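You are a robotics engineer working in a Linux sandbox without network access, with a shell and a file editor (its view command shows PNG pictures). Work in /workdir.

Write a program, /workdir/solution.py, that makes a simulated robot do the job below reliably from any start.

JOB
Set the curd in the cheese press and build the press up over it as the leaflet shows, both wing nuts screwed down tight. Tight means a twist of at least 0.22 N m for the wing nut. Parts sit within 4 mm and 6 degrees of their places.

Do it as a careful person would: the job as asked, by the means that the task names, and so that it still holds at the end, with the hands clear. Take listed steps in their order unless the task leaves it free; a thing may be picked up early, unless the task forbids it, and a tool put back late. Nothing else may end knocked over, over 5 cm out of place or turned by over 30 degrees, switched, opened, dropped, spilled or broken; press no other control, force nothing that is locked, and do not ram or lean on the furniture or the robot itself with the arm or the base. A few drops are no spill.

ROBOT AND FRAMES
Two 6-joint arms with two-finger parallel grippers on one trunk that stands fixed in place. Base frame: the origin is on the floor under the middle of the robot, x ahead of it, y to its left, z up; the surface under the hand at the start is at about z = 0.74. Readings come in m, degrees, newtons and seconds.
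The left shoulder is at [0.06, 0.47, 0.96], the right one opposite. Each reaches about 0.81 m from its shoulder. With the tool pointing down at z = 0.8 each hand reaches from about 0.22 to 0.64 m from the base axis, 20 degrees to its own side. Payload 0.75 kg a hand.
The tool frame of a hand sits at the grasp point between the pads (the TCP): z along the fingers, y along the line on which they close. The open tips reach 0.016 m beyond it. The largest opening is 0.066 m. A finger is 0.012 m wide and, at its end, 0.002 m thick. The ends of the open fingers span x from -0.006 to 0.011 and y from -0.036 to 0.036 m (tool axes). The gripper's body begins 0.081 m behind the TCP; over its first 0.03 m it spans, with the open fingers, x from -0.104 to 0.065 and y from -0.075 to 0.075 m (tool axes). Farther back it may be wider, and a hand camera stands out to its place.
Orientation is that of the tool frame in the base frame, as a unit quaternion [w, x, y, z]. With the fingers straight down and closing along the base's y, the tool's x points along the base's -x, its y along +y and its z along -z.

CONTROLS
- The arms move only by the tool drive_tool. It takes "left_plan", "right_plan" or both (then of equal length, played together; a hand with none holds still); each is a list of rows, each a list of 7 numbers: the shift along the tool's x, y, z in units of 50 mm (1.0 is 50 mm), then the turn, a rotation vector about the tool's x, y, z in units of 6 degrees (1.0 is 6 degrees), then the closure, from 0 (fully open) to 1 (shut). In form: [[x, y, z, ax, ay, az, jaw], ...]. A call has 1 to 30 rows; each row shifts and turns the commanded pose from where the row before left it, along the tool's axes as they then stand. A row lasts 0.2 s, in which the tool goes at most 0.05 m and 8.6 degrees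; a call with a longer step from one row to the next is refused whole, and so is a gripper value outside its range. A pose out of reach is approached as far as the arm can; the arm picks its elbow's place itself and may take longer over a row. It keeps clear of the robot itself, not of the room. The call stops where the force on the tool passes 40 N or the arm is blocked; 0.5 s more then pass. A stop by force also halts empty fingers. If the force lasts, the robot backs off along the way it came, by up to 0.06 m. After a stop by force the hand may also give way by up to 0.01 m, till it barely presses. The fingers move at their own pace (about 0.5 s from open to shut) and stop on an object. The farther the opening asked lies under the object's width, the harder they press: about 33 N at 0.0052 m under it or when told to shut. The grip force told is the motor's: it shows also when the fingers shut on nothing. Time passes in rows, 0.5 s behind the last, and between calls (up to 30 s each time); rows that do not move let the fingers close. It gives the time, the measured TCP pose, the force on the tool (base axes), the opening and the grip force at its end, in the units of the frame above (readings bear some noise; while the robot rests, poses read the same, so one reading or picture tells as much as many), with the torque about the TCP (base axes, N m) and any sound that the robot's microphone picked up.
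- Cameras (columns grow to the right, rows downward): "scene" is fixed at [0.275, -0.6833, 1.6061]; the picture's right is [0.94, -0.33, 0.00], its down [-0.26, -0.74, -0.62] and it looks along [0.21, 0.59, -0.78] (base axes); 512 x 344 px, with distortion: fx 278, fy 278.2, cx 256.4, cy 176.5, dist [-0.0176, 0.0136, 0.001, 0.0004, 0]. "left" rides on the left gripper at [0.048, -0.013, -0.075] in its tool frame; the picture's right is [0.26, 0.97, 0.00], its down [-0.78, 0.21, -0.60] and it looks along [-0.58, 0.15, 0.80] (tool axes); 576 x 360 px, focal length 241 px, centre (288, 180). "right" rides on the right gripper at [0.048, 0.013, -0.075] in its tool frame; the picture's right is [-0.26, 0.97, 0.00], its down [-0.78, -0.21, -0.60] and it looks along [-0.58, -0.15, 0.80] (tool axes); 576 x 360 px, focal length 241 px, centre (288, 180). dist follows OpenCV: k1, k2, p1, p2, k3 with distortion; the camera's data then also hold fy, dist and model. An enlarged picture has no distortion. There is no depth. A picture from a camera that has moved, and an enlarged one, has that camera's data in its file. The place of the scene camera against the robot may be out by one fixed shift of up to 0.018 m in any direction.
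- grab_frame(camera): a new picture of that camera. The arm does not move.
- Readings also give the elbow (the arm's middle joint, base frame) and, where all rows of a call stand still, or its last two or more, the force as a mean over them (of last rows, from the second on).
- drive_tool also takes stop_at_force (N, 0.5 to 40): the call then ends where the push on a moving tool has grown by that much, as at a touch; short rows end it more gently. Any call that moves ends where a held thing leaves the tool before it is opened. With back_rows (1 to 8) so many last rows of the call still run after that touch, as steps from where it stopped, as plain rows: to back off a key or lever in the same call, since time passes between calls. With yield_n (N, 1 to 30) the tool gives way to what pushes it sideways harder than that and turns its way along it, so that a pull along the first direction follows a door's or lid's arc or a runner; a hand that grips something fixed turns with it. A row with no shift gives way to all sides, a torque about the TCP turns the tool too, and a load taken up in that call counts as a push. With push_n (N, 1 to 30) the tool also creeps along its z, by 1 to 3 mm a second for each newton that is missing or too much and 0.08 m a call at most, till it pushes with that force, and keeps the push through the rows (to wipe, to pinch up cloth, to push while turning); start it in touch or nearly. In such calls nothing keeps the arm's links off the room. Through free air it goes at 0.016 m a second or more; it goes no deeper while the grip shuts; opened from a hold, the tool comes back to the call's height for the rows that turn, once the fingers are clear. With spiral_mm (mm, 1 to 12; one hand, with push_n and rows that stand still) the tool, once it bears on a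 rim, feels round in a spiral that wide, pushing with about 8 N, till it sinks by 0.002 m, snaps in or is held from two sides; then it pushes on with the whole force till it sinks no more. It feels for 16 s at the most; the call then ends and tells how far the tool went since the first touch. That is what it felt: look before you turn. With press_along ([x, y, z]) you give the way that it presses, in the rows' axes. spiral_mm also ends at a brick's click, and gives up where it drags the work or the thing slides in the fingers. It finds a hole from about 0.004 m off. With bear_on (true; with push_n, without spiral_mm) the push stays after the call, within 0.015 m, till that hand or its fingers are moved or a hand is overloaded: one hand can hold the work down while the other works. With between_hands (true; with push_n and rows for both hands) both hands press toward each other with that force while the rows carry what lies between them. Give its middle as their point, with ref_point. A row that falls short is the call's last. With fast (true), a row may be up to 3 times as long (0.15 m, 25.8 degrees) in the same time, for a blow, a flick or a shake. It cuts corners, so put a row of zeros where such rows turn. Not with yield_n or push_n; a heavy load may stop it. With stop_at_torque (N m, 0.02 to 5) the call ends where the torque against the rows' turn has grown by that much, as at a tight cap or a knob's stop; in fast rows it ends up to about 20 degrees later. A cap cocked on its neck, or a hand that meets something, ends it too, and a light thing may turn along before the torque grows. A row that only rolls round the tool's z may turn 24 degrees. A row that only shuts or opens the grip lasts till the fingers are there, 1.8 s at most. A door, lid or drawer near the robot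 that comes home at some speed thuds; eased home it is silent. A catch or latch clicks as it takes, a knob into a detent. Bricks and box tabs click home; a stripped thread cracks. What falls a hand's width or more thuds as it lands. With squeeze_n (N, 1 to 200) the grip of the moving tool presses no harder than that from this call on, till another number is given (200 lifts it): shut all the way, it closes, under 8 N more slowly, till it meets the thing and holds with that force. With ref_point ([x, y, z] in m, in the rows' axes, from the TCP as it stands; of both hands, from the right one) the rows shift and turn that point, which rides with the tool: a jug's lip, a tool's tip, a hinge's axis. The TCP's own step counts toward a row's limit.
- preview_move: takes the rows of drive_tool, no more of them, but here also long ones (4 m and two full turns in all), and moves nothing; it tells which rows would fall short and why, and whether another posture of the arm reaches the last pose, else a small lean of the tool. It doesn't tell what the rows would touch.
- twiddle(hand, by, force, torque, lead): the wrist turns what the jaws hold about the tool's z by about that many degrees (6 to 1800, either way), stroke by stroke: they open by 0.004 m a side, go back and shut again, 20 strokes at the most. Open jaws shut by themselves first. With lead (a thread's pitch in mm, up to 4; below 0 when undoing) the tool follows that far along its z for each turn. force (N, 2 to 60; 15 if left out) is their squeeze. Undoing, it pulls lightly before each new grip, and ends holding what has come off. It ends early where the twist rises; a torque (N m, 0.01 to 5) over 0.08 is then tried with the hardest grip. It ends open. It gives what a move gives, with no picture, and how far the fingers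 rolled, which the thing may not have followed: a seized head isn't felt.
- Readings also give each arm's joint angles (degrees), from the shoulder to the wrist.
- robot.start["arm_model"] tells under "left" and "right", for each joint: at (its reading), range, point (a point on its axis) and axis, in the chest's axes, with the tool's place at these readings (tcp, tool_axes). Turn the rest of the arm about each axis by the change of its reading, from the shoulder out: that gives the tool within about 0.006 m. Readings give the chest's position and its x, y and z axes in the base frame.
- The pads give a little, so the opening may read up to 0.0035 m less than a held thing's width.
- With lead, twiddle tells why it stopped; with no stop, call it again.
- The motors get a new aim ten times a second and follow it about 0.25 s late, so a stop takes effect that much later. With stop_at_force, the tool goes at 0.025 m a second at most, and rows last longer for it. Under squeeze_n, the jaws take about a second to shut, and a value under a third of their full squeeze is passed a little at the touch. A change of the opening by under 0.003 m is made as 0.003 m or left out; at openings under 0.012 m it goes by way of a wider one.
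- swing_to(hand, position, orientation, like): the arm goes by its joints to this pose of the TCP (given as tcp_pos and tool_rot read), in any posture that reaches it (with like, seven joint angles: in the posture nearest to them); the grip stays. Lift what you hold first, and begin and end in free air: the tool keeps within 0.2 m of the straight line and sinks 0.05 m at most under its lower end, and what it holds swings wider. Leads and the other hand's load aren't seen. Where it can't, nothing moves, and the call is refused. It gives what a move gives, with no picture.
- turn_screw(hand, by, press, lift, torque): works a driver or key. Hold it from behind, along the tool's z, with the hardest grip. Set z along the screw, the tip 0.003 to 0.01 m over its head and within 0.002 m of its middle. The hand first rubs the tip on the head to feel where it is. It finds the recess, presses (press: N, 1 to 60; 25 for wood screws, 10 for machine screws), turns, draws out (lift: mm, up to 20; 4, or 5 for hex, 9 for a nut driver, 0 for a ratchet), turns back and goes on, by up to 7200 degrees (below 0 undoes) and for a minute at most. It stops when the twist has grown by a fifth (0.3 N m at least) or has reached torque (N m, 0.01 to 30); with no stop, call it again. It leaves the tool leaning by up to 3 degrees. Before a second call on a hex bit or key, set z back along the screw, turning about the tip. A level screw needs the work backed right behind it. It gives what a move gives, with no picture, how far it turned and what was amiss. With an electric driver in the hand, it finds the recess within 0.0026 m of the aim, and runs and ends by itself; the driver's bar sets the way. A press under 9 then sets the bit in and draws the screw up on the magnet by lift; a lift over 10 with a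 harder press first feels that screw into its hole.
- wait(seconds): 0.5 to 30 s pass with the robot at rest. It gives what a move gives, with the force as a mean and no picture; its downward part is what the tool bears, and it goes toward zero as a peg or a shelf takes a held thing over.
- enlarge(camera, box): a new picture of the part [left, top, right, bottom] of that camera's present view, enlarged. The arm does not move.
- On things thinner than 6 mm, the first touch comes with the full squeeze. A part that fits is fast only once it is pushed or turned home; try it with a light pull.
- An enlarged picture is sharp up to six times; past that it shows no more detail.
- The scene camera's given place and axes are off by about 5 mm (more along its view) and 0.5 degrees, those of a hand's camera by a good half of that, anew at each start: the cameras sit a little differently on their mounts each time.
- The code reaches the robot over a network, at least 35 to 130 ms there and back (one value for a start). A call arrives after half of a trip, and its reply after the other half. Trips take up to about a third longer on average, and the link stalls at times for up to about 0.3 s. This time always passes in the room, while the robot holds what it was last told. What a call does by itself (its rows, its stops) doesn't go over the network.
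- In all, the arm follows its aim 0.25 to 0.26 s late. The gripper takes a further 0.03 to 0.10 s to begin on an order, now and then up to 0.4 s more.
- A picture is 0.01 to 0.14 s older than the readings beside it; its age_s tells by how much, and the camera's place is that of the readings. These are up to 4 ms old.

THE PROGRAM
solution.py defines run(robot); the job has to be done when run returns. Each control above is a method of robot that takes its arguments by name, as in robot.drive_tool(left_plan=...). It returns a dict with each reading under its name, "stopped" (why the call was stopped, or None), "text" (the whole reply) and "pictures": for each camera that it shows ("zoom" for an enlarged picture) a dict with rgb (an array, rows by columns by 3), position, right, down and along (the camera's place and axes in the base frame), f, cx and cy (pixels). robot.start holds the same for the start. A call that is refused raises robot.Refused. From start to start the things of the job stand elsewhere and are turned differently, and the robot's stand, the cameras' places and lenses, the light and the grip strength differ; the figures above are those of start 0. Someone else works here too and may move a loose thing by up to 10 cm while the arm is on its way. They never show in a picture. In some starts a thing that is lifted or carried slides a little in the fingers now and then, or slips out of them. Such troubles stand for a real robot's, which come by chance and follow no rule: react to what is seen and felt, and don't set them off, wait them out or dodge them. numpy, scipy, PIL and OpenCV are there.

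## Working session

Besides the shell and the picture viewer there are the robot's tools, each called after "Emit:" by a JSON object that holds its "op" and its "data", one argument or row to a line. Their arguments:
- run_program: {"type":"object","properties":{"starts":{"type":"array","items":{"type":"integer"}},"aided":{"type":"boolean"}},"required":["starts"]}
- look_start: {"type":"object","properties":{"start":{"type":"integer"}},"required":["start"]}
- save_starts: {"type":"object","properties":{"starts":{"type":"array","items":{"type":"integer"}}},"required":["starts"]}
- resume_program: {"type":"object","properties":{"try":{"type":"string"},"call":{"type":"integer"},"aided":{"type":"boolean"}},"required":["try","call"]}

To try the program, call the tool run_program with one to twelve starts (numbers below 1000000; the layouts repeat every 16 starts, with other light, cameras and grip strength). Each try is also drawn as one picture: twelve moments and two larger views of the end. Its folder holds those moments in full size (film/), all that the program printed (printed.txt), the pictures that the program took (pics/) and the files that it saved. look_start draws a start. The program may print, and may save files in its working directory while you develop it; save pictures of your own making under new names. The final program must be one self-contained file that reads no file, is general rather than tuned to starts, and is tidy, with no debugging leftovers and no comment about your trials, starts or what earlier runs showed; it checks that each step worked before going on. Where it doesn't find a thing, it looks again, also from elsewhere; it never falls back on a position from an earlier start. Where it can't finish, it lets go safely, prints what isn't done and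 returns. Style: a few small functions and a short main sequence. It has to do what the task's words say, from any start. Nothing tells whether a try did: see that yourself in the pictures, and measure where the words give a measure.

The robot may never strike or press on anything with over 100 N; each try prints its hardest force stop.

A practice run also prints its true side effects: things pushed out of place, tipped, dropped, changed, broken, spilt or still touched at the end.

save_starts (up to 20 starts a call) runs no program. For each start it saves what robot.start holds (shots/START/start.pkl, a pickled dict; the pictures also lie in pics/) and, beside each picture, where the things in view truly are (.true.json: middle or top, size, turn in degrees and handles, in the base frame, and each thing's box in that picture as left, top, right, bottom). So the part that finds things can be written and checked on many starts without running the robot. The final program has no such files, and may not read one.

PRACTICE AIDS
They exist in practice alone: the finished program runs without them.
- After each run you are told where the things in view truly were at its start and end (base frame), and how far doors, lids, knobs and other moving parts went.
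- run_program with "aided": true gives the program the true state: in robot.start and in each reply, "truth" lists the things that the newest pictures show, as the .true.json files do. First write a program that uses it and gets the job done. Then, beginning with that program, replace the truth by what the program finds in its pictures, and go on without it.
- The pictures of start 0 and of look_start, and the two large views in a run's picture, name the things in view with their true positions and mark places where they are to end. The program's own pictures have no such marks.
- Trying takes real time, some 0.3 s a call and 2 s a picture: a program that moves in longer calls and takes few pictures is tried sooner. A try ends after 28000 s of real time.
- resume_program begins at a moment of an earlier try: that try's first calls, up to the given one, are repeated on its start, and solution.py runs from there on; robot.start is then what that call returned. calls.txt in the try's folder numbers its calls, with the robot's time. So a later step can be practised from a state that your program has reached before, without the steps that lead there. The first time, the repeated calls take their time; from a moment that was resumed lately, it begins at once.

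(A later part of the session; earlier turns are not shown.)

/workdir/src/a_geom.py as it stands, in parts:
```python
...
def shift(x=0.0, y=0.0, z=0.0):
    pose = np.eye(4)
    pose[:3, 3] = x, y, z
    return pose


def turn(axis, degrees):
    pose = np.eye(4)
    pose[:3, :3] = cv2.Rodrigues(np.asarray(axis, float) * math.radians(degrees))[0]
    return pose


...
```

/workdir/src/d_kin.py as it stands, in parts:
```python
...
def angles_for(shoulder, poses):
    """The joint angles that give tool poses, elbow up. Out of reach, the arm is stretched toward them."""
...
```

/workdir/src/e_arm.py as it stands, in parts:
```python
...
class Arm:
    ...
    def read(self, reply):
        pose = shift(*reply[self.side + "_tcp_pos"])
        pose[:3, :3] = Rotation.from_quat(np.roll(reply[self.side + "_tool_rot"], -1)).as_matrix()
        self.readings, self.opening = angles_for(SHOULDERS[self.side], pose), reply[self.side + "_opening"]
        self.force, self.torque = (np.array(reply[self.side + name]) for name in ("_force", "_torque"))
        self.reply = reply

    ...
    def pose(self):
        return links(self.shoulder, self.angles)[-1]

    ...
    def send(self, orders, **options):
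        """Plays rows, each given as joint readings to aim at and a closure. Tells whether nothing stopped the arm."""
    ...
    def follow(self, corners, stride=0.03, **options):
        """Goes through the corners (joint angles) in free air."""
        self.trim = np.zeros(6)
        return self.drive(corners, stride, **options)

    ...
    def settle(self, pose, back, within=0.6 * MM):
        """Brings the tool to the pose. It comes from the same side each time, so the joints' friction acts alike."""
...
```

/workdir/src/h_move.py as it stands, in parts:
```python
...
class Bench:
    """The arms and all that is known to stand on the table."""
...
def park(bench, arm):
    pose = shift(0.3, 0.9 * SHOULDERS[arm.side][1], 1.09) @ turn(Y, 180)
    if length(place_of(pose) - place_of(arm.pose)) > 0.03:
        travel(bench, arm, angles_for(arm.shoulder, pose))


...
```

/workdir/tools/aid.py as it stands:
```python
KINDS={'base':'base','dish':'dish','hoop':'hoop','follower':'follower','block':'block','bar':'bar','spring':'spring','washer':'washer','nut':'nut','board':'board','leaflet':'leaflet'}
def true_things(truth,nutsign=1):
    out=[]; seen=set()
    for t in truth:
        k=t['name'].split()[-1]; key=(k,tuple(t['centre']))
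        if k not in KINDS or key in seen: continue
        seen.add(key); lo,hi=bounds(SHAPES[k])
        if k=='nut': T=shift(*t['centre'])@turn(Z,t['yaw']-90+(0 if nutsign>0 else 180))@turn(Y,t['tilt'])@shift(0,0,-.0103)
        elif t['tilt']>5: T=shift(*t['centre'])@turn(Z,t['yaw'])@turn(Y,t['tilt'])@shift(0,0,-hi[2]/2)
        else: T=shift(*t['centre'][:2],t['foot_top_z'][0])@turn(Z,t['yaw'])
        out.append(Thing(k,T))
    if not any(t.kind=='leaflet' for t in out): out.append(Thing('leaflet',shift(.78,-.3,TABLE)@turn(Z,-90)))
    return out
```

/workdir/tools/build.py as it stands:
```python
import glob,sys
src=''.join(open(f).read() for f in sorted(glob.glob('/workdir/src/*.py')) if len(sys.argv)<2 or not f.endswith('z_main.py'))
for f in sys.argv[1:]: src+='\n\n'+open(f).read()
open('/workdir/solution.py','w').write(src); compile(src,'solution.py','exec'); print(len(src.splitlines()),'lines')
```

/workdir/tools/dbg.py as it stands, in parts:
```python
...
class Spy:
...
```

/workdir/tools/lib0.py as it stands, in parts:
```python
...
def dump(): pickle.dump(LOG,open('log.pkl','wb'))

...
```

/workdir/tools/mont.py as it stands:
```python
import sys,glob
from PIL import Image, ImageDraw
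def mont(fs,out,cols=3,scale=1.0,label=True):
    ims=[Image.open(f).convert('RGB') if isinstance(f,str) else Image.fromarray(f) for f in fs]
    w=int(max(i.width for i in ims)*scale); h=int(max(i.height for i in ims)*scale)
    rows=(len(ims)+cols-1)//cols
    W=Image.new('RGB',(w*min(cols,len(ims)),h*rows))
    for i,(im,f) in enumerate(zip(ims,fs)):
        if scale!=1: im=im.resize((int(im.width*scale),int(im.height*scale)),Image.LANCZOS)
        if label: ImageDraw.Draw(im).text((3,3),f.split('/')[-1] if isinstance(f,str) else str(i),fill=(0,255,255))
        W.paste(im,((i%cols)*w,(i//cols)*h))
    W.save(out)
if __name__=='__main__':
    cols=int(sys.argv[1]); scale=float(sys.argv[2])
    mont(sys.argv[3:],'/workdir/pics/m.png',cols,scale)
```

Emit:
{"op": "run_program", "data": {
  "starts": [3,6],
  "aided": true
}}

```text
start 3: the program ran to its end; ended at 795 s after 420 calls; force stops 2, the hardest at 42 N; side effects: none; picture: runs/015_start3/film.png
truly, at the start (base frame, m): press base middle [0.393, 0.031, 0.857], turned -93.0 degrees; whey dish middle [0.28, 0.263, 0.752], turned -91.0 degrees; curd hoop middle [0.58, 0.236, 0.777], turned 161.0 degrees; round follower middle [0.522, 0.427, 0.756], turned 103.0 degrees; pusher block middle [0.325, 0.443, 0.762], turned 125.0 degrees; cross bar middle [0.269, -0.268, 0.749], turned -86.0 degrees; coil spring middle [0.579, -0.141, 0.76], turned -81.0 degrees; coil spring middle [0.232, 0.04, 0.76], turned 133.0 degrees; cross bar middle [0.351, -0.269, 0.749], turned -96.0 degrees; brass washer middle [0.487, -0.249, 0.757], turned -90.0 degrees; brass washer middle [0.487, -0.304, 0.757], turned -90.0 degrees; wing nut middle [0.529, -0.194, 0.748], turned 144.0 degrees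; wing nut middle [0.568, -0.353, 0.748], turned 42.0 degrees; press parts board middle [0.463, -0.228, 0.751], turned -90.0 degrees; leaflet middle [0.73, -0.301, 0.873], turned -88.0 degrees
truly, at the end (base frame, m): 
81 -0.5  -0.12] [ 8.4 10.3 11.6] call 327
  TRUTH base [0.393, 0.031, 0.857] -93.0 0 [('dish', [-1.0, -1.0, 26.0], 0), ('hoop', [0.0, -0.0, 30.0], 0), ('follower', [1.0, 1.0, 78.0], 0), ('block', [2.0, 1.0, 92.0], 0), ('bar', [-1.0, -0.0, 251.0], 1)]
washer right lean 50 final call 331
  o36 washer match 0.87 step [ 1.85 -4.6   0.21  0.07  0.02  0.  ]
  opening 0.0246
  o37 washer match 0.85 step [ 0.49 -0.3   0.07 -0.31  0.11 -0.  ]
  o38 x3 match 0.64 step [-0.47 -1.53 -1.11  0.   -0.    0.  ]
  settled [-0.92  0.52 -0.82 -0.21 -0.03 -0.09] call 354
  down [ 1.69  4.24 20.08  2.13 -1.4   0.37] [ 3.   4.7 12.3] call 355
  SOUND call 356 ['heard: thud']
  TRUTH base [0.393, 0.031, 0.857] -93.0 0 [('dish', [-1.0, -1.0, 26.0], 0), ('hoop', [0.0, -0.0, 30.0], 0), ('follower', [1.0, 1.0, 78.0], 0), ('block', [2.0, 1.0, 92.0], 0), ('bar', [-1.0, -0.0, 251.0], 1)]
nut right lean 90 via call 359
  o39 nut match 0.61 step [ 0.46  0.22 -0.13  0.04  0.01 -1.17]
  opening 0.0101
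  o40 base match 0.00 step [ 2.27 -3.1  -7.25  0.    0.    0.  ]
  o41 nut match 0.60 step [-0.91  0.58  0.15 -1.8  -1.61 -0.48]
  settled [-1.92 -0.01  0.13 -0.14  0.46  0.13] call 383
  STOPPED call 384 drive_tool stopped in row 3 (right hand): the force on the tool passed its limit at 40 N (the readings are from after the stop); the commanded pose is now the measured one
  down [-1.63  0.21  2.9   0.04  0.56  0.28] [ 1.4 -0.7  2.8] call 384
  TRUTH base [0.393, 0.031, 0.857] -93.0 0 [('dish', [-1.0, -1.0, 26.0], 0), ('hoop', [0.0, -0.0, 30.0], 0), ('follower', [1.0, 1.0, 78.0], 0), ('block', [2.0, 1.0, 92.0], 0), ('bar', [-1.0, -0.0, 251.0], 1)]
nut right lean 40 final call 388
  o42 nut match 0.35 step [-2.75 -2.95  0.57  0.02  0.03 -0.24]
  opening 0.0386
  o43 nut match 0.38 step [ 0.1  -0.22  1.43  0.22 -0.12  0.62]
  o44 x3 match 0.69 step [-0.61 -0.45 -0.    0.   -0.   -0.  ]
  STOPPED call 408 drive_tool stopped in row 5 (right hand): the held thing left the tool; the commanded pose is now the measured one
  settled [-2.01 -0.35 -1.55  0.06  0.04  0.01] call 411
  down [-0.05 -0.18  0.63  0.05 -0.11 -0.03] [1.  1.7 4.2] call 412
  TRUTH base [0.393, 0.031, 0.857] -93.0 0 [('dish', [-1.0, -1.0, 26.0], 0), ('hoop', [0.0, -0.0, 30.0], 0), ('follower', [1.0, 1.0, 78.0], 0), ('block', [2.0, 1.0, 92.0], 0), ('bar', [-1.0, -0.0, 251.0], 1)]
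nut right lean 70 final call 416
  o45 nut match 0.08 step [1.78 1.51 0.02 0.   0.   1.2 ]
TROUBLE the nut is not where it was
[420] 700.9275176525116

start 6: the program ran to its end; ended at 746 s after 378 calls; force stops 0; side effects: none; picture: runs/015_start6/film.png
truly, at the start (base frame, m): press base middle [0.422, -0.016, 0.857], turned -88.0 degrees; whey dish middle [0.301, 0.243, 0.752], turned -82.0 degrees; curd hoop middle [0.521, 0.227, 0.777], turned -126.0 degrees; round follower middle [0.55, 0.373, 0.756], turned 162.0 degrees; pusher block middle [0.283, 0.508, 0.762], turned 166.0 degrees; cross bar middle [0.255, -0.059, 0.749], turned 113.0 degrees; coil spring middle [0.419, -0.379, 0.768], turned -97.0 degrees; cross bar middle [0.329, -0.317, 0.749], turned -79.0 degrees; brass washer middle [0.49, -0.305, 0.757], turned -90.0 degrees; brass washer middle [0.49, -0.36, 0.757], turned -90.0 degrees; wing nut middle [0.532, -0.43, 0.748], turned -46.0 degrees; wing nut middle [0.549, -0.254, 0.748], turned 102.0 degrees; press parts board middle [0.465, -0.285, 0.751], turned -90.0 degrees; leaflet middle [0.741, -0.27, 0.873], turned -87.0 degrees
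truly, at the end (base frame, m): press base middle [0.424, -0.017, 0.857], turned -89.0 degrees; whey dish middle [0.424, -0.018, 0.778], turned 31.0 degrees; curd hoop middle [0.423, -0.017, 0.807], turned -18.0 degrees; round follower middle [0.423, -0.018, 0.834], turned 118.0 degrees; pusher block middle [0.422, -0.018, 0.854], turned -131.0 degrees; cross bar middle [0.424, -0.017, 0.888], turned 91.0 degrees; coil spring middle [0.426, -0.112, 0.91], turned -57.0 degrees; cross bar middle [0.424, -0.017, 0.935], turned 91.0 degrees; brass washer middle [0.426, -0.111, 0.953], turned -65.0 degrees; wing nut middle [0.426, -0.112, 0.973], turned -176.0 degrees; wing nut middle [0.331, -0.417, 0.748], turned 104.0 degrees; press parts board middle [0.465, -0.285, 0.751], turned -90.0 degrees
, [1.0, -1.0, 78.0], 0), ('block', [1.0, -2.0, 92.0], 0), ('bar', [-1.0, 0.0, 137.0], 0), ('spring', [94.0, 0.0, 155.0], 0), ('bar', [0.0, -0.0, 189.0], 6), ('washer', [94.0, 1.0, 223.0], 6)]
washer right lean 40 final call 292
  o33 washer match 0.88 step [-3.14 -1.42  0.19 -0.   -0.01 -0.  ]
  opening 0.0248
  o34 washer match 0.77 step [-0.95 -0.12  0.28  0.68 -0.12  0.  ]
  o35 x3 match 0.00 step [-0.03  0.06  0.01 -0.   -0.    0.  ]
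  settled [ 0.05  1.13  3.81  0.19 -0.04  0.07] call 314
  down [ 1.81  2.11 19.13  2.39 -1.18 -0.17] [ 3.5  4.2 12.5] call 315
  SOUND call 316 ['heard: thud']
  TRUTH base [0.424, -0.017, 0.857] -89.0 0 [('dish', [1.0, -0.0, 26.0], 0), ('hoop', [-0.0, -1.0, 30.0], 0), ('follower', [1.0, -1.0, 78.0], 0), ('block', [1.0, -2.0, 92.0], 0), ('bar', [0.0, -0.0, 130.0], 4), ('spring', [95.0, 0.0, 150.0], 1), ('bar', [0.0, -0.0, 176.0], 5), ('washer', [94.0, 0.0, 210.0], 5)]
nut right lean 40 final call 319
  o36 nut match 0.64 step [-2.48 -2.51  0.35  0.05 -0.03 -0.7 ]
  opening 0.0398
  o37 nut match 0.64 step [ 0.07  1.67  0.52  2.86 -0.17 -0.34]
  o38 x3 match 0.12 step [ 0.54 -0.49 -0.07  0.    0.    0.  ]
  settled [ 0.21 -0.37 -0.2  -0.01 -0.02 -0.01] call 337
  down [ 0.69  1.07  4.85  0.94 -0.12 -0.17] [2.1 1.  9.6] call 338
  TRUTH base [0.424, -0.017, 0.857] -89.0 0 [('dish', [1.0, -0.0, 26.0], 0), ('hoop', [-0.0, -1.0, 30.0], 0), ('follower', [1.0, -1.0, 78.0], 0), ('block', [1.0, -2.0, 92.0], 0), ('bar', [0.0, -0.0, 130.0], 4), ('spring', [95.0, 0.0, 150.0], 1), ('bar', [0.0, -0.0, 176.0], 5), ('washer', [94.0, 0.0, 210.0], 5), ('nut', [95.0, 0.0, 223.0], 0)]
nut right lean 90 via call 342
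  o39 nut match 0.70 step [ 0.38  0.12 -0.06  0.01 -0.02 -0.97]
  opening 0.0104
  o40 base match 0.00 step [ 2.18 -3.66 -7.08  0.    0.    0.  ]
  o41 nut match 0.64 step [ 0.91 -0.45 -0.4  -1.21 -0.94 -0.49]
  settled [ 0.18 -0.36  0.17 -0.11  0.05  0.12] call 361
  down [ 0.34 -0.08  2.88 -0.   -0.15  0.13] [-13.   -4.9  35. ] call 362
  TRUTH base [0.424, -0.017, 0.857] -89.0 0 [('dish', [1.0, -0.0, 26.0], 0), ('hoop', [-0.0, -1.0, 30.0], 0), ('follower', [1.0, -1.0, 78.0], 0), ('block', [1.0, -2.0, 92.0], 0), ('bar', [0.0, -0.0, 130.0], 4), ('spring', [95.0, 0.0, 150.0], 1), ('bar', [0.0, -0.0, 176.0], 5), ('washer', [94.0, 0.0, 210.0], 5), ('nut', [95.0, 0.0, 223.0], 0)]
nut right lean 40 final call 366
  o42 nut match 0.40 step [-0.7  -3.04  0.73  0.01  0.02  0.06]
TROUBLE the fingers missed the nut
[378] 668.4723038673401
```

```bash
cd /workdir; cut -c1-330 runs/015_start3/printed.txt | head -110; echo; cut -c1-330 runs/015_start6/printed.txt | head -85
```

```text
calibrated [10.84  1.4   0.    0.    0.    0.19] [ 1.24  2.62  2.58  1.55  6.15  4.5   1.64  4.14  1.7   2.23  1.39  1.43  2.43  0.85  1.98  2.06  4.15  6.63  3.71  3.47  3.78  2.89  4.12  2.23  2.81 10.79] [68] 151.5652449131012
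  o1 nut match 0.58 step [ 0.41 -1.65  0.33 -0.12 -0.07  0.9 ]
  o2 nut match 0.17 step [ 0.91 -8.07 -0.07  0.05  0.02 -0.36]
  o3 nut match 0.26 step [-5.12 -9.13  0.04  0.02 -0.01  0.41]
  o4 nut match 0.20 step [-2.36 -0.2  -0.04 -0.03 -0.07  2.68]
  o5 nut match 0.58 step [-0.44 -2.08  0.24 -0.06  0.    1.66]
  o6 nut match 0.15 step [-7.22 -0.32 -0.14 -0.02  0.    1.16]
  o7 nut match 0.11 step [ 2.82 -4.97  0.   -0.04  0.    1.49]
  o8 nut match 0.21 step [-6.2  -9.42  0.03 -0.05  0.04 -3.4 ]
dish left lean 0 final call 72
  o9 dish match 0.61 step [ 0.63  0.62 -0.6   0.08 -0.09 -0.  ]
  opening 0.002
  o10 base match 0.35 step [-0.53 -0.06  0.03  0.01 -0.    0.05]
  o11 dish match 0.64 step [-1.24 -1.09 -1.61 -3.    0.46  0.  ]
  settled [-0.53 -0.12 -0.03  0.19 -0.07 -0.18] call 93
  down [ 0.66 -2.03  1.21 -0.09 -0.26 -0.19] [-3.1  4.9  3.9] call 94
  TRUTH base [0.393, 0.031, 0.857] -93.0 0 [('dish', [1.0, 1.0, 26.0], 0)]
hoop left lean 0 final call 98
  o12 hoop match 0.86 step [-0.22 -0.24  0.91 -0.03 -0.05  0.  ]
  opening 0.0027
  o13 base match 0.76 step [-1.23  0.45 -0.44 -0.01 -0.04 -0.06]
  o14 hoop match 0.72 step [ 1.35 -1.99  0.31 -0.23 -1.18 -0.  ]
  settled [-0.45  0.23 -2.85  0.31  0.31  0.01] call 122
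  down [ 1.67 -2.28 10.4  -0.92 -0.77 -0.09] [ 1.5 -1.5  0.3] call 123
  TRUTH base [0.393, 0.031, 0.857] -93.0 0 [('dish', [1.0, 1.0, 26.0], 0), ('hoop', [1.0, 0.0, 30.0], 0)]
follower left lean 0 final call 127
  o15 follower match 0.84 step [ 0.37  0.3   0.73  0.06 -0.16 -0.  ]
  opening 0.0187
  o16 base match 0.86 step [-0.28  0.16 -0.07  0.08  0.06 -0.06]
  o17 follower match 0.72 step [-0.06 -0.07  0.79 -0.41 -0.84 -0.  ]
  settled [-2.24  2.39 -9.64  0.38  0.38 -0.12] call 151
  down [ 0.36 -1.51  9.86 -0.17 -0.   -0.07] [ 2. -1.  7.] call 152
  TRUTH base [0.393, 0.031, 0.857] -93.0 0 [('dish', [1.0, 0.0, 26.0], 0), ('hoop', [2.0, 1.0, 30.0], 0), ('follower', [3.0, 0.0, 78.0], 0)]
block left lean 0 final call 156
  o18 block match 0.59 step [-0.76  0.23  0.53 -0.02 -0.05  0.  ]
  opening 0.0421
  o19 base match 0.83 step [-0.35  0.22  0.14  0.08  0.02 -0.03]
  o20 block match 0.80 step [-0.84 -0.24  2.72 -0.31 -0.38 -0.  ]
  settled [-1.93  2.38 -9.61  0.61  0.53  0.02] call 180
  down [ 0.87 -1.53  6.97 -0.28 -0.33  0.17] [ 4.3 -4.6  6.7] call 181
  TRUTH base [0.393, 0.031, 0.857] -93.0 0 [('dish', [-1.0, -1.0, 26.0], 0), ('hoop', [0.0, -0.0, 30.0], 0), ('follower', [1.0, 1.0, 78.0], 0), ('block', [2.0, 1.0, 92.0], 0)]
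bar right lean 30 final call 185
  o21 bar match 0.92 step [ 0.34 -1.86  0.12 -0.07 -0.    0.23]
  opening 0.0331
  o22 base match 0.64 step [-0.05 -1.09 -0.7  -0.05 -0.03  0.06]
  o23 bar match 0.71 step [ 0.41 -0.51  0.06 -0.09 -0.21  0.32]
  settled [ 1.42 -0.88 -0.55  0.07 -0.13 -0.12] call 211
  STOPPED call 212 drive_tool stopped in row 23 (right hand): the force on the tool passed its limit at 42 N (the readings are from after the stop); the commanded pose is now the measured one
  down [ 5.45  7.29 76.45  6.06 -3.75 -0.21] [5.5 6.8 5.1] call 212
  TRUTH base [0.393, 0.031, 0.857] -93.0 0 [('dish', [-1.0, -1.0, 26.0], 0), ('hoop', [0.0, -0.0, 30.0], 0), ('follower', [1.0, 1.0, 78.0], 0), ('block', [2.0, 1.0, 92.0], 0), ('bar', [-1.0, -0.0, 251.0], 1)]
spring right lean 20 final call 216
  o24 spring match 0.42 step [-2.72 -1.8  -0.18  0.01  0.01 -0.  ]
  opening 0.0152
  o25 spring match 0.25 step [-1.33 -0.63 -0.76  0.04 -0.18 -0.  ]
  o26 x3 match 0.38 step [-2.1  -1.96 -0.59  0.   -0.   -0.  ]
  settled [-0.85  0.06 -2.07 -0.27  0.32  0.43] call 239
  down [-0.77 -0.28  9.42  0.57 -0.01  0.08] [-2.4 -1.8  6.4] call 240
  SOUND call 241 ['heard: thud']
  TRUTH base [0.393, 0.031, 0.857] -93.0 0 [('dish', [-1.0, -1.0, 26.0], 0), ('hoop', [0.0, -0.0, 30.0], 0), ('follower', [1.0, 1.0, 78.0], 0), ('block', [2.0, 1.0, 92.0], 0), ('bar', [-1.0, -0.0, 251.0], 1)]
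spring left lean 0 final call 244
  o27 spring match 0.39 step [-2.76  2.23 -0.04 -0.02  0.02 -0.  ]
  opening 0.0156
  o28 spring match 0.35 step [-1.44 -1.38 -1.    0.02 -0.22 -0.  ]
  o29 x3 match 0.61 step [-0.1  -0.19 -0.    0.   -0.    0.  ]
  settled [-0.55 -0.58 -2.37  0.31  0.24  0.11] call 268
  down [ 1.37 -4.12 29.54 -2.39 -2.46 -0.16] [ 1.3 -0.6 20.5] call 269
  TRUTH base [0.393, 0.031, 0.857] -93.0 0 [('dish', [-1.0, -1.0, 26.0], 0), ('hoop', [0.0, -0.0, 30.0], 0), ('follower', [1.0, 1.0, 78.0], 0), ('block', [2.0, 1.0, 92.0], 0), ('bar', [-1.0, -0.0, 251.0], 1)]
bar right lean 20 final call 273
  o30 bar match 0.93 step [ 0.47 -0.87  0.47 -0.04  0.    0.2 ]
  opening 0.0331
  o31 base match 0.79 step [-0.09 -1.27 -0.95 -0.09 -0.04 -0.06]
  o32 bar match 0.81 step [-1.34 -0.81 -3.27 -4.4   0.29  0.01]
  settled [ 0.43 -0.25 -0.27  0.11  0.05 -0.46] call 298
  down [ 0.96  0.83 42.33  3.39 -1.71 -0.17] [-2.5 -6.3 24.2] call 299
  TRUTH base [0.393, 0.031, 0.857] -93.0 0 [('dish', [-1.0, -1.0, 26.0], 0), ('hoop', [0.0, -0.0, 30.0], 0), ('follower', [1.0, 1.0, 78.0], 0), ('block', [2.0, 1.0, 92.0], 0), ('bar', [-1.0, -0.0, 251.0], 1)]
washer right lean 0 final call 303
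  o33 washer match 0.87 step [ 0.26 -1.09  0.35  0.   -0.02  0.  ]
  opening 0.023
  o34 washer match 0.79 step [ 0.43 -0.91  1.21  0.32 -1.17 -0.  ]
  o35 x3 match 0.15 step [ 0.15 -0.21 -0.    0.    0.    0.  ]
  settled [ 0.63  0.61 -3.48 -0.43  0.33 -0.14] call 326
  down [-0.58 -0.55 12.92  0.81 -0.5  -0.12] [ 8.4 10.3 11.6] call 327
  TRUTH base [0.393, 0.031, 0.857] -93.0 0 [('dish', [-1.0, -1.0, 26.0], 0), ('hoop', [0.0, -0.0, 30.0], 0), ('follower', [1.0, 1.0, 78.0], 0), ('block', [2.0, 1.0, 92.0], 0), ('bar', [-1.0, -0.0, 251.0], 1)]
washer right lean 50 final call 331
  o36 washer match 0.87 step [ 1.85 -4.6   0.21  0.07  0.02  0.  ]
  opening 0.0246
  o37 washer match 0.85 step [ 0.49 -0.3   0.07 -0.31  0.11 -0.  ]
  o38 x3 match 0.64 step [-0.47 -1.53 -1.11  0.   -0.    0.  ]
  settled [-0.92  0.52 -0.82 -0.21 -0.03 -0.09] call 354
  down [ 1.69  4.24 20.08  2.13 -1.4   0.37] [ 3.   4.7 12.3] call 355
  SOUND call 356 ['heard: thud']
  TRUTH base [0.393, 0.031, 0.857] -93.0 0 [('dish', [-1.0, -1.0, 26.0], 0), ('hoop', [0.0, -0.0, 30.0], 0), ('follower', [1.0, 1.0, 78.0], 0), ('block', [2.0, 1.0, 92.0], 0), ('bar', [-1.0, -0.0, 251.0], 1)]
nut right lean 90 via call 359
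  o39 nut match 0.61 step [ 0.46  0.22 -0.13  0.04  0.01 -1.17]
  opening 0.0101
  o40 base match 0.00 step [ 2.27 -3.1  -7.25  0.    0.    0.  ]
  o41 nut match 0.60 step [-0.91  0.58  0.15 -1.8  -1.61 -0.48]
  settled [-1.92 -0.01  0.13 -0.14  0.46  0.13] call 383
  STOPPED call 384 drive_tool stopped in row 3 (right hand): the force on the tool passed its limit at 40 N (the readings are from after the stop); the commanded pose is now the measured one
  down [-1.63  0.21  2.9   0.04  0.56  0.28] [ 1.4 -0.7  2.8] call 384
  TRUTH base [0.393, 0.031, 0.857] -93.0 0 [('dish', [-1.0, -1.0, 26.0], 0), ('hoop', [0.0, -0.0, 30.0], 0), ('follower', [1.0, 1.0, 78.0], 0), ('block', [2.0, 1.0, 92.0], 0), ('bar', [-1.0, -0.0, 251.0], 1)]
nut right lean 40 final call 388
  o42 nut match 0.35 step [-2.75 -2.95  0.57  0.02  0.03 -0.24]
  opening 0.0386
  o43 nut match 0.38 step [ 0.1  -0.22  1.43  0.22 -0.12  0.62]
  o44 x3 match 0.69 step [-0.61 -0.45 -0.    0.   -0.   -0.  ]
  STOPPED call 408 drive_tool stopped in row 5 (right hand): the held thing left the tool; the commanded pose is now the measured one
  settled [-2.01 -0.35 -1.55  0.06  0.04  0.01] call 411
  down [-0.05 -0.18  0.63  0.05 -0.11 -0.03] [1.  1.7 4.2] call 412
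  TRUTH base [0.393, 0.031, 0.857] -93.0 0 [('dish', [-1.0, -1.0, 26.0], 0), ('hoop', [0.0, -0.0, 30.0], 0), ('follower', [1.0, 1.0, 78.0], 0), ('block', [2.0, 1.0, 92.0], 0), ('bar', [-1.0, -0.0, 251.0], 1)]

calibrated [0.37 1.06 0.   0.   0.   0.92] [ 1.26  1.37  1.17  2.73  2.05  3.05  1.39  2.55  5.53  2.92  1.13  3.2   2.07  1.32  1.42  1.6  15.16  2.03  2.97  2.45  4.29  2.56  4.88  2.74  2.68  2.32] [67] 147.39050960540771
  o1 nut match 0.67 step [-4.08 -1.07  0.1   0.24 -0.12 -0.25]
  o2 nut match 0.17 step [ 3.9  -4.92  0.09  0.02  0.03  3.41]
  o3 nut match 0.26 step [-3.8  -4.52 -0.02 -0.28  0.25 -1.17]
  o4 nut match 0.14 step [ 0.58 -1.8   0.08  0.15  0.14  0.6 ]
  o5 nut match 0.68 step [-3.   -2.32  0.38  0.05  0.13 -0.5 ]
  o6 nut match 0.16 step [-7.27 -7.53 -0.17 -0.07 -0.03  1.03]
  o7 nut match 0.09 step [ 6.67 -0.14  0.34 -0.06  0.06  0.4 ]
  o8 nut match 0.16 step [-9.22  1.8  -0.15 -0.07 -0.02  1.14]
dish left lean 0 final call 72
  o9 dish match 0.61 step [ 2.56  1.18  0.78 -0.11  0.02  0.  ]
  opening 0.002
  o10 base match 0.63 step [-0.19 -0.01  0.03  0.   -0.    0.02]
  o11 dish match 0.60 step [-0.53  0.15 -0.44  0.38  0.96  0.  ]
  settled [ 0.31 -1.    1.09 -0.13 -0.15  0.06] call 97
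  down [ 0.39 -3.17  2.26 -0.54 -0.37  0.08] [-0.3  0.3  6.1] call 98
  TRUTH base [0.422, -0.015, 0.857] -88.0 0 [('dish', [2.0, -1.0, 26.0], 0)]
hoop left lean 10 final call 102
  o12 hoop match 0.86 step [ 1.57  0.19  0.74  0.02 -0.02  0.  ]
  opening 0.0036
  o13 base match 0.76 step [-0.32  0.76 -0.09  0.   -0.02  0.01]
  o14 hoop match 0.84 step [-0.79 -0.88 -0.68 -0.06  1.25  0.01]
  settled [0.19 0.02 0.4  0.19 0.43 0.18] call 124
  down [ 0.81 -0.41 10.67 -0.8  -0.52  0.4 ] [ 2.2 -1.9 -0.2] call 125
  TRUTH base [0.422, -0.015, 0.857] -88.0 0 [('dish', [1.0, -0.0, 26.0], 0), ('hoop', [2.0, -0.0, 30.0], 0)]
follower left lean 10 final call 129
  o15 follower match 0.76 step [ 2.88  0.1   0.95  0.08 -0.12  0.  ]
  opening 0.0187
  o16 base match 0.78 step [-0.65  0.31 -0.66  0.01 -0.   -0.  ]
  o17 follower match 0.67 step [-1.2   0.02  0.47 -0.87 -0.75  0.  ]
  settled [-0.48 -0.6  -0.68 -0.04 -0.07 -0.14] call 153
  down [ 0.3  -0.83 12.63 -0.91 -0.79  0.02] [ 4.3 -6.2  5.9] call 154
  TRUTH base [0.422, -0.015, 0.857] -88.0 0 [('dish', [2.0, -0.0, 26.0], 0), ('hoop', [3.0, -0.0, 30.0], 0), ('follower', [2.0, -0.0, 78.0], 0)]
block left lean 10 final call 158
  o18 block match 0.60 step [3.08 2.78 0.51 0.1  0.   0.  ]
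  opening 0.0409
  o19 base match 0.83 step [-0.22  1.01 -0.19 -0.11  0.05  0.12]
  o20 block match 0.71 step [-0.99  1.62  2.55 -0.91 -0.82  0.  ]
  settled [ -2.03   0.42 -10.32   0.54   0.3   -0.11] call 179
  down [-0.89 -1.15  8.23 -0.02 -0.05 -0.08] [ 2.9 -4.   4.3] call 180
  TRUTH base [0.422, -0.015, 0.857] -88.0 0 [('dish', [1.0, -1.0, 26.0], 0), ('hoop', [1.0, -1.0, 30.0], 0), ('follower', [2.0, -0.0, 78.0], 0), ('block', [2.0, -0.0, 92.0], 0)]
bar right lean 30 final call 184
  o21 bar match 0.93 step [-0.06 -0.35  0.04  0.07  0.03 -1.08]
  opening 0.0332
  o22 base match 0.56 step [ 0.04 -0.75 -0.48 -0.03 -0.03  0.04]
  o23 bar match 0.88 step [ 1.48 -0.53 -0.45  0.39  0.06 -0.48]
  settled [-0.73 -0.35 -5.35 -0.25  0.3   0.03] call 209
  down [ 0.23  6.19 52.12  4.36 -2.39 -0.06] [-4.9 -7.3 23.6] call 210
  TRUTH base [0.422, -0.015, 0.857] -88.0 0 [('dish', [1.0, -1.0, 26.0], 0), ('hoop', [1.0, -1.0, 30.0], 0), ('follower', [1.0, -0.0, 78.0], 0), ('block', [2.0, -0.0, 92.0], 0), ('bar', [0.0, 1.0, 189.0], 5)]
spring right lean 0 final call 214
  o24 spring match 0.44 step [-2.44 -1.08 -0.03  0.05 -0.    0.  ]
  opening 0.0153
  o25 spring match 0.41 step [-2.95 -0.68 -2.14  1.13 -0.95  0.  ]
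  o26 x3 match -0.01 step [-0.01  0.   -0.   -0.   -0.   -0.  ]
  settled [-0.35  0.09  0.36 -0.01  0.14  0.07] call 234
  down [ 3.92  5.63 28.61  2.72 -2.78  0.15] [ 8.3  8.2 12.8] call 235
  TRUTH base [0.424, -0.017, 0.857] -89.0 0 [('dish', [1.0, -0.0, 26.0], 0), ('hoop', [-0.0, -1.0, 30.0], 0), ('follower', [1.0, -1.0, 78.0], 0), ('block', [1.0, -2.0, 92.0], 0), ('bar', [0.0, -0.0, 130.0], 4), ('spring', [95.0, 0.0, 150.0], 1)]
no spring
bar right lean 20 final call 239
  o27 bar match 0.93 step [-2.54 -0.32  0.31  0.1   0.01 -0.56]
  opening 0.0332
  o28 base match 0.72 step [ 1.83 -2.47 -0.48  0.04  0.1  -0.19]
  o29 bar match 0.85 step [-0.28 -0.31  0.41 -0.63 -0.14  0.26]
  settled [-0.17 -0.21  0.84  0.03 -0.01 -0.15] call 264
  down [ 0.18  2.24 31.44  2.68 -1.85  0.09] [ 0.9 -1.  20.2] call 265
  TRUTH base [0.424, -0.017, 0.857] -89.0 0 [('dish', [1.0, -0.0, 26.0], 0), ('hoop', [-0.0, -1.0, 30.0], 0), ('follower', [1.0, -1.0, 78.0], 0), ('block', [1.0, -2.0, 92.0], 0), ('bar', [0.0, -0.0, 130.0], 4), ('spring', [95.0, 0.0, 150.0], 1), ('bar', [-1.0, 1.0, 208.0], 7)]
washer right lean 0 final call 269
  o30 washer match 0.87 step [-3.63 -1.59  0.16  0.   -0.01  0.  ]
  opening 0.0232
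  o31 washer match 0.85 step [-0.16 -0.28  0.53  0.07 -0.68  0.  ]
  o32 x3 match -0.06 step [ 0.01 -0.01 -0.    0.    0.    0.  ]
  settled [ 0.03 -0.42 -3.59 -0.44  0.46 -0.03] call 287
  down [-0.23 -0.88 13.81  0.76 -0.74  0.09] [ 4.3  3.3 14.1] call 288
  TRUTH base [0.424, -0.017, 0.857] -89.0 0 [('dish', [1.0, -0.0, 26.0], 0), ('hoop', [-0.0, -1.0, 30.0], 0), ('follower', [1.0, -1.0, 78.0], 0), ('block', [1.0, -2.0, 92.0], 0), ('bar', [-1.0, 0.0, 137.0], 0), ('spring', [94.0, 0.0, 155.0], 0), ('bar', [0.0, -0.0, 189.0], 6), ('washer', [94.0, 1.0, 223.0], 6)]
washer right lean 40 final call 292
  o33 washer match 0.88 step [-3.14 -1.42  0.19 -0.   -0.01 -0.  ]
  opening 0.0248
  o34 washer match 0.77 step [-0.95 -0.12  0.28  0.68 -0.12  0.  ]
  o35 x3 match 0.00 step [-0.03  0.06  0.01 -0.   -0.    0.  ]
  settled [ 0.05  1.13  3.81  0.19 -0.04  0.07] call 314
  down [ 1.81  2.11 19.13  2.39 -1.18 -0.17] [ 3.5  4.2 12.5] call 315
  SOUND call 316 ['heard: thud']
  TRUTH base [0.424, -0.017, 0.857] -89.0 0 [('dish', [1.0, -0.0, 26.0], 0), ('hoop', [-0.0, -1.0, 30.0], 0), ('follower', [1.0, -1.0, 78.0], 0), ('block', [1.0, -2.0, 92.0], 0), ('bar', [0.0, -0.0, 130.0], 4), ('spring', [95.0, 0.0, 150.0], 1), ('bar', [0.0, -0.0, 176.0], 5), ('washer', [94.0, 0.0, 210.0], 5)]
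nut right lean 40 final call 319
  o36 nut match 0.64 step [-2.48 -2.51  0.35  0.05 -0.03 -0.7 ]
```

View /workdir/runs/015_start6/film.png

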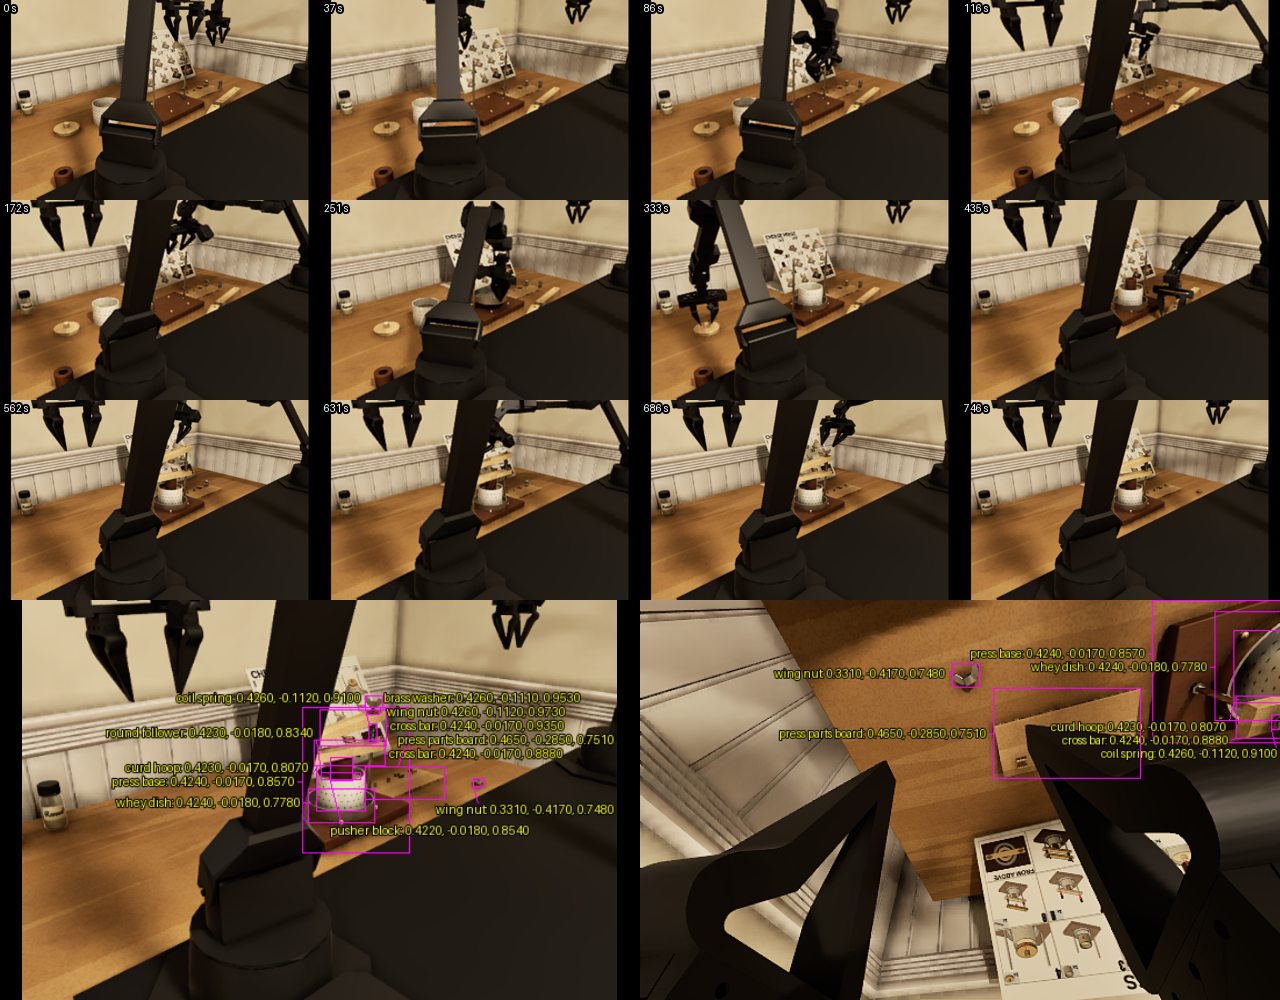

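```bash
cd /workdir; python3 tools/mont.py 4 0.8 runs/015_start3/o0{10,11,14,17,20,22,23}*.jpg $(ls runs/015_start3/pics/*zoom.png | awk -F/ '{n=substr($NF,1,3)+0; if(n>=0) print}' | sed -n '48,49p') runs/015_start3/o0{25,26,32,34,38,43,44}*.jpg; grep -n -i "enlarge" runs/015_start3/calls.txt | sed -n '44,52p'
```

```text
184:184 399.5 s enlarge
189:189 408.9 s enlarge
203:203 437.3 s enlarge
204:204 437.5 s enlarge
215:215 459.9 s enlarge
219:219 464.2 s enlarge
232:232 484.5 s enlarge
243:243 505.4 s enlarge
248:248 514.7 s enlarge
```

View /workdir/pics/m.png

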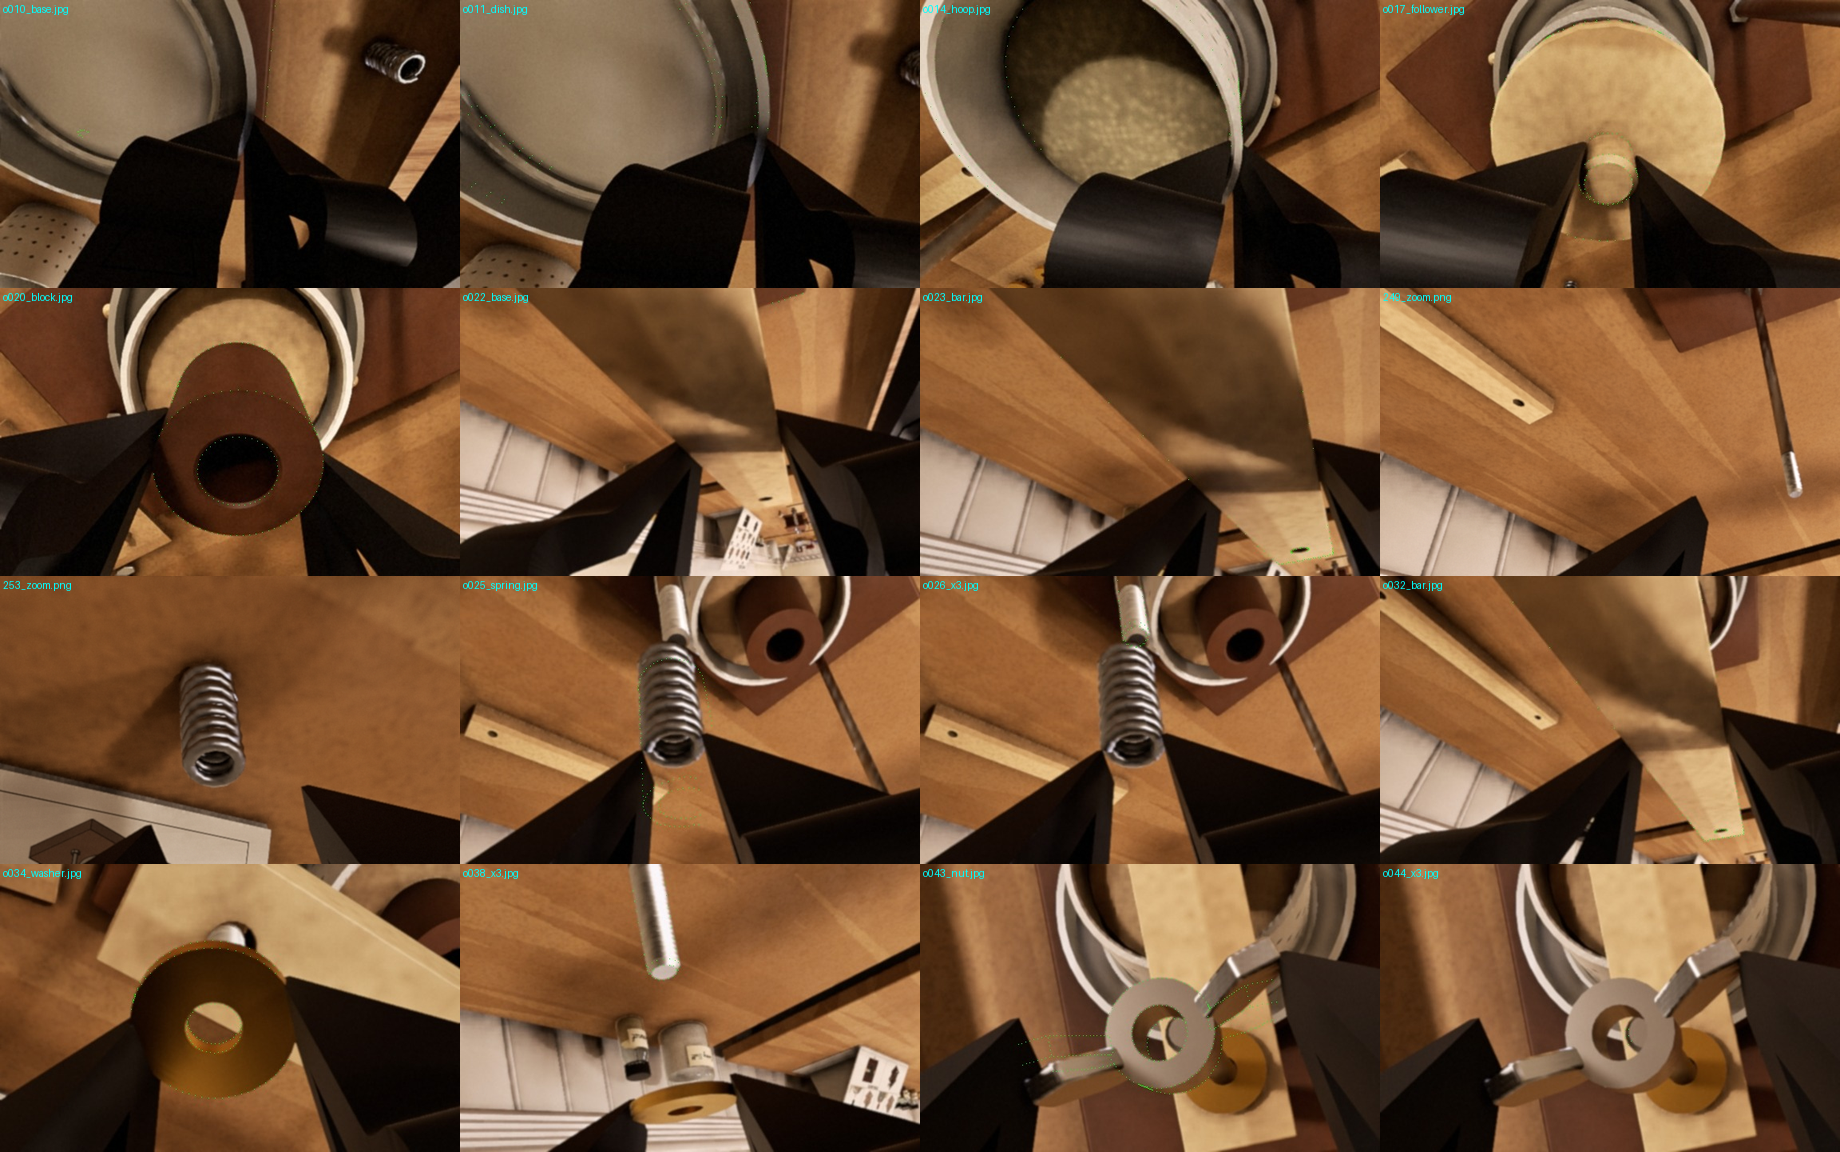

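```bash
cd /workdir
cat > tools/x5.py <<'E'
def run(robot):
    robot=Spy(robot); bench=Bench(robot); t0=time.time(); LOG=[]
    for arm in bench.arms:
        arm.follow([angles_for(arm.shoulder,shift(0,0,max(0,1.06-arm.pose[2,3]))@arm.pose)]); park(bench,arm)
    arm=bench.arms[1]; rng=np.random.default_rng(0)
    def log(tag):
        r=arm.reply; LOG.append(dict(tag=tag,aim=arm.aim.copy(),q=arm.readings,J=r['right_joint angles'],F=arm.force,M=arm.torque,p=r['right_tcp_pos'],t=r['time']))
    for k,T in enumerate([shift(.4,-.1,1.04)@turn(Y,170),shift(.33,-.4,.9)@turn(Y,180),shift(.42,.02,1.06)@turn(Z,90)@turn(Y,135)]):
        q=angles_for(arm.shoulder,T); arm.follow([angles_for(arm.shoulder,shift(0,0,1.1-T[2,3])@T),q]); log('go')
        for d in [*range(1,11),*range(9,-11,-1),*range(-9,1)]:
            arm.send([(q+.2*d,0)]); log('ramp%d'%k)
        for _ in range(2): arm.read(robot.wait(seconds=3)); log('wait')
        for _ in range(25):
            c=q+rng.uniform(-1,1,6)*rng.choice([1,2.5]); n=rng.choice([1,4]); arm.send([(a,0) for a in np.linspace(arm.aim,c,n+1)[1:]]); log('rand%d_%d'%(k,n))
        arm.follow([angles_for(arm.shoulder,shift(0,0,1.1-T[2,3])@T)])
    pickle.dump(LOG,open('log.pkl','wb')); print(time.time()-t0)
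E
python3 tools/build.py tools/aid.py tools/dbg.py tools/x5.py
```

```text
939 lines
```

Emit:
{"op": "run_program", "data": {
  "starts": [3,6],
  "aided": true
}}

```text
start 3: the program ran to its end; ended at 221 s after 211 calls; force stops 0; side effects: none; picture: runs/016_start3/film.png
truly, at the start (base frame, m): press base middle [0.393, 0.031, 0.857], turned -93.0 degrees; whey dish middle [0.28, 0.263, 0.752], turned -91.0 degrees; curd hoop middle [0.58, 0.236, 0.777], turned 161.0 degrees; round follower middle [0.522, 0.427, 0.756], turned 103.0 degrees; pusher block middle [0.325, 0.443, 0.762], turned 125.0 degrees; cross bar middle [0.269, -0.268, 0.749], turned -86.0 degrees; coil spring middle [0.579, -0.141, 0.76], turned -81.0 degrees; coil spring middle [0.232, 0.04, 0.76], turned 133.0 degrees; cross bar middle [0.351, -0.269, 0.749], turned -96.0 degrees; brass washer middle [0.487, -0.249, 0.757], turned -90.0 degrees; brass washer middle [0.487, -0.304, 0.757], turned -90.0 degrees; wing nut middle [0.529, -0.194, 0.748], turned 144.0 degrees; wing nut middle [0.568, -0.353, 0.748], turned 42.0 degrees; press parts board middle [0.463, -0.228, 0.751], turned -90.0 degrees; leaflet middle [0.73, -0.301, 0.873], turned -88.0 degrees
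truly, at the end (base frame, m): press base middle [0.393, 0.031, 0.857], turned -93.0 degrees; whey dish middle [0.28, 0.263, 0.752], turned -91.0 degrees; curd hoop middle [0.58, 0.236, 0.777], turned 161.0 degrees; round follower middle [0.522, 0.427, 0.756], turned 103.0 degrees; pusher block middle [0.325, 0.443, 0.762], turned 125.0 degrees; cross bar middle [0.269, -0.268, 0.749], turned -86.0 degrees; coil spring middle [0.579, -0.141, 0.76], turned -81.0 degrees; cross bar middle [0.351, -0.269, 0.749], turned -96.0 degrees; brass washer middle [0.487, -0.249, 0.757], turned -90.0 degrees; brass washer middle [0.487, -0.304, 0.757], turned -90.0 degrees; wing nut middle [0.529, -0.194, 0.748], turned 144.0 degrees; wing nut middle [0.568, -0.353, 0.748], turned 42.0 degrees; press parts board middle [0.463, -0.228, 0.751], turned -90.0 degrees
111.27461576461792

start 6: the program ran to its end; ended at 230 s after 211 calls; force stops 0; side effects: none; picture: runs/016_start6/film.png
truly, at the start (base frame, m): press base middle [0.422, -0.016, 0.857], turned -88.0 degrees; whey dish middle [0.301, 0.243, 0.752], turned -82.0 degrees; curd hoop middle [0.521, 0.227, 0.777], turned -126.0 degrees; round follower middle [0.55, 0.373, 0.756], turned 162.0 degrees; pusher block middle [0.283, 0.508, 0.762], turned 166.0 degrees; cross bar middle [0.255, -0.059, 0.749], turned 113.0 degrees; coil spring middle [0.419, -0.379, 0.768], turned -97.0 degrees; cross bar middle [0.329, -0.317, 0.749], turned -79.0 degrees; brass washer middle [0.49, -0.305, 0.757], turned -90.0 degrees; brass washer middle [0.49, -0.36, 0.757], turned -90.0 degrees; wing nut middle [0.532, -0.43, 0.748], turned -46.0 degrees; wing nut middle [0.549, -0.254, 0.748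], turned 102.0 degrees; press parts board middle [0.465, -0.285, 0.751], turned -90.0 degrees; leaflet middle [0.741, -0.27, 0.873], turned -87.0 degrees
truly, at the end (base frame, m): press base middle [0.422, -0.016, 0.857], turned -88.0 degrees; whey dish middle [0.301, 0.243, 0.752], turned -82.0 degrees; curd hoop middle [0.521, 0.227, 0.777], turned -126.0 degrees; round follower middle [0.55, 0.373, 0.756], turned 162.0 degrees; pusher block middle [0.283, 0.508, 0.762], turned 166.0 degrees; cross bar middle [0.255, -0.059, 0.749], turned 113.0 degrees; coil spring middle [0.419, -0.379, 0.768], turned -97.0 degrees; cross bar middle [0.329, -0.317, 0.749], turned -79.0 degrees; brass washer middle [0.49, -0.305, 0.757], turned -90.0 degrees; brass washer middle [0.49, -0.36, 0.757], turned -90.0 degrees; wing nut middle [0.532, -0.43, 0.748], turned -46.0 degrees; wing nut middle [0.549, -0.254, 0.748], turned 102.0 degrees
114.80114316940308
```

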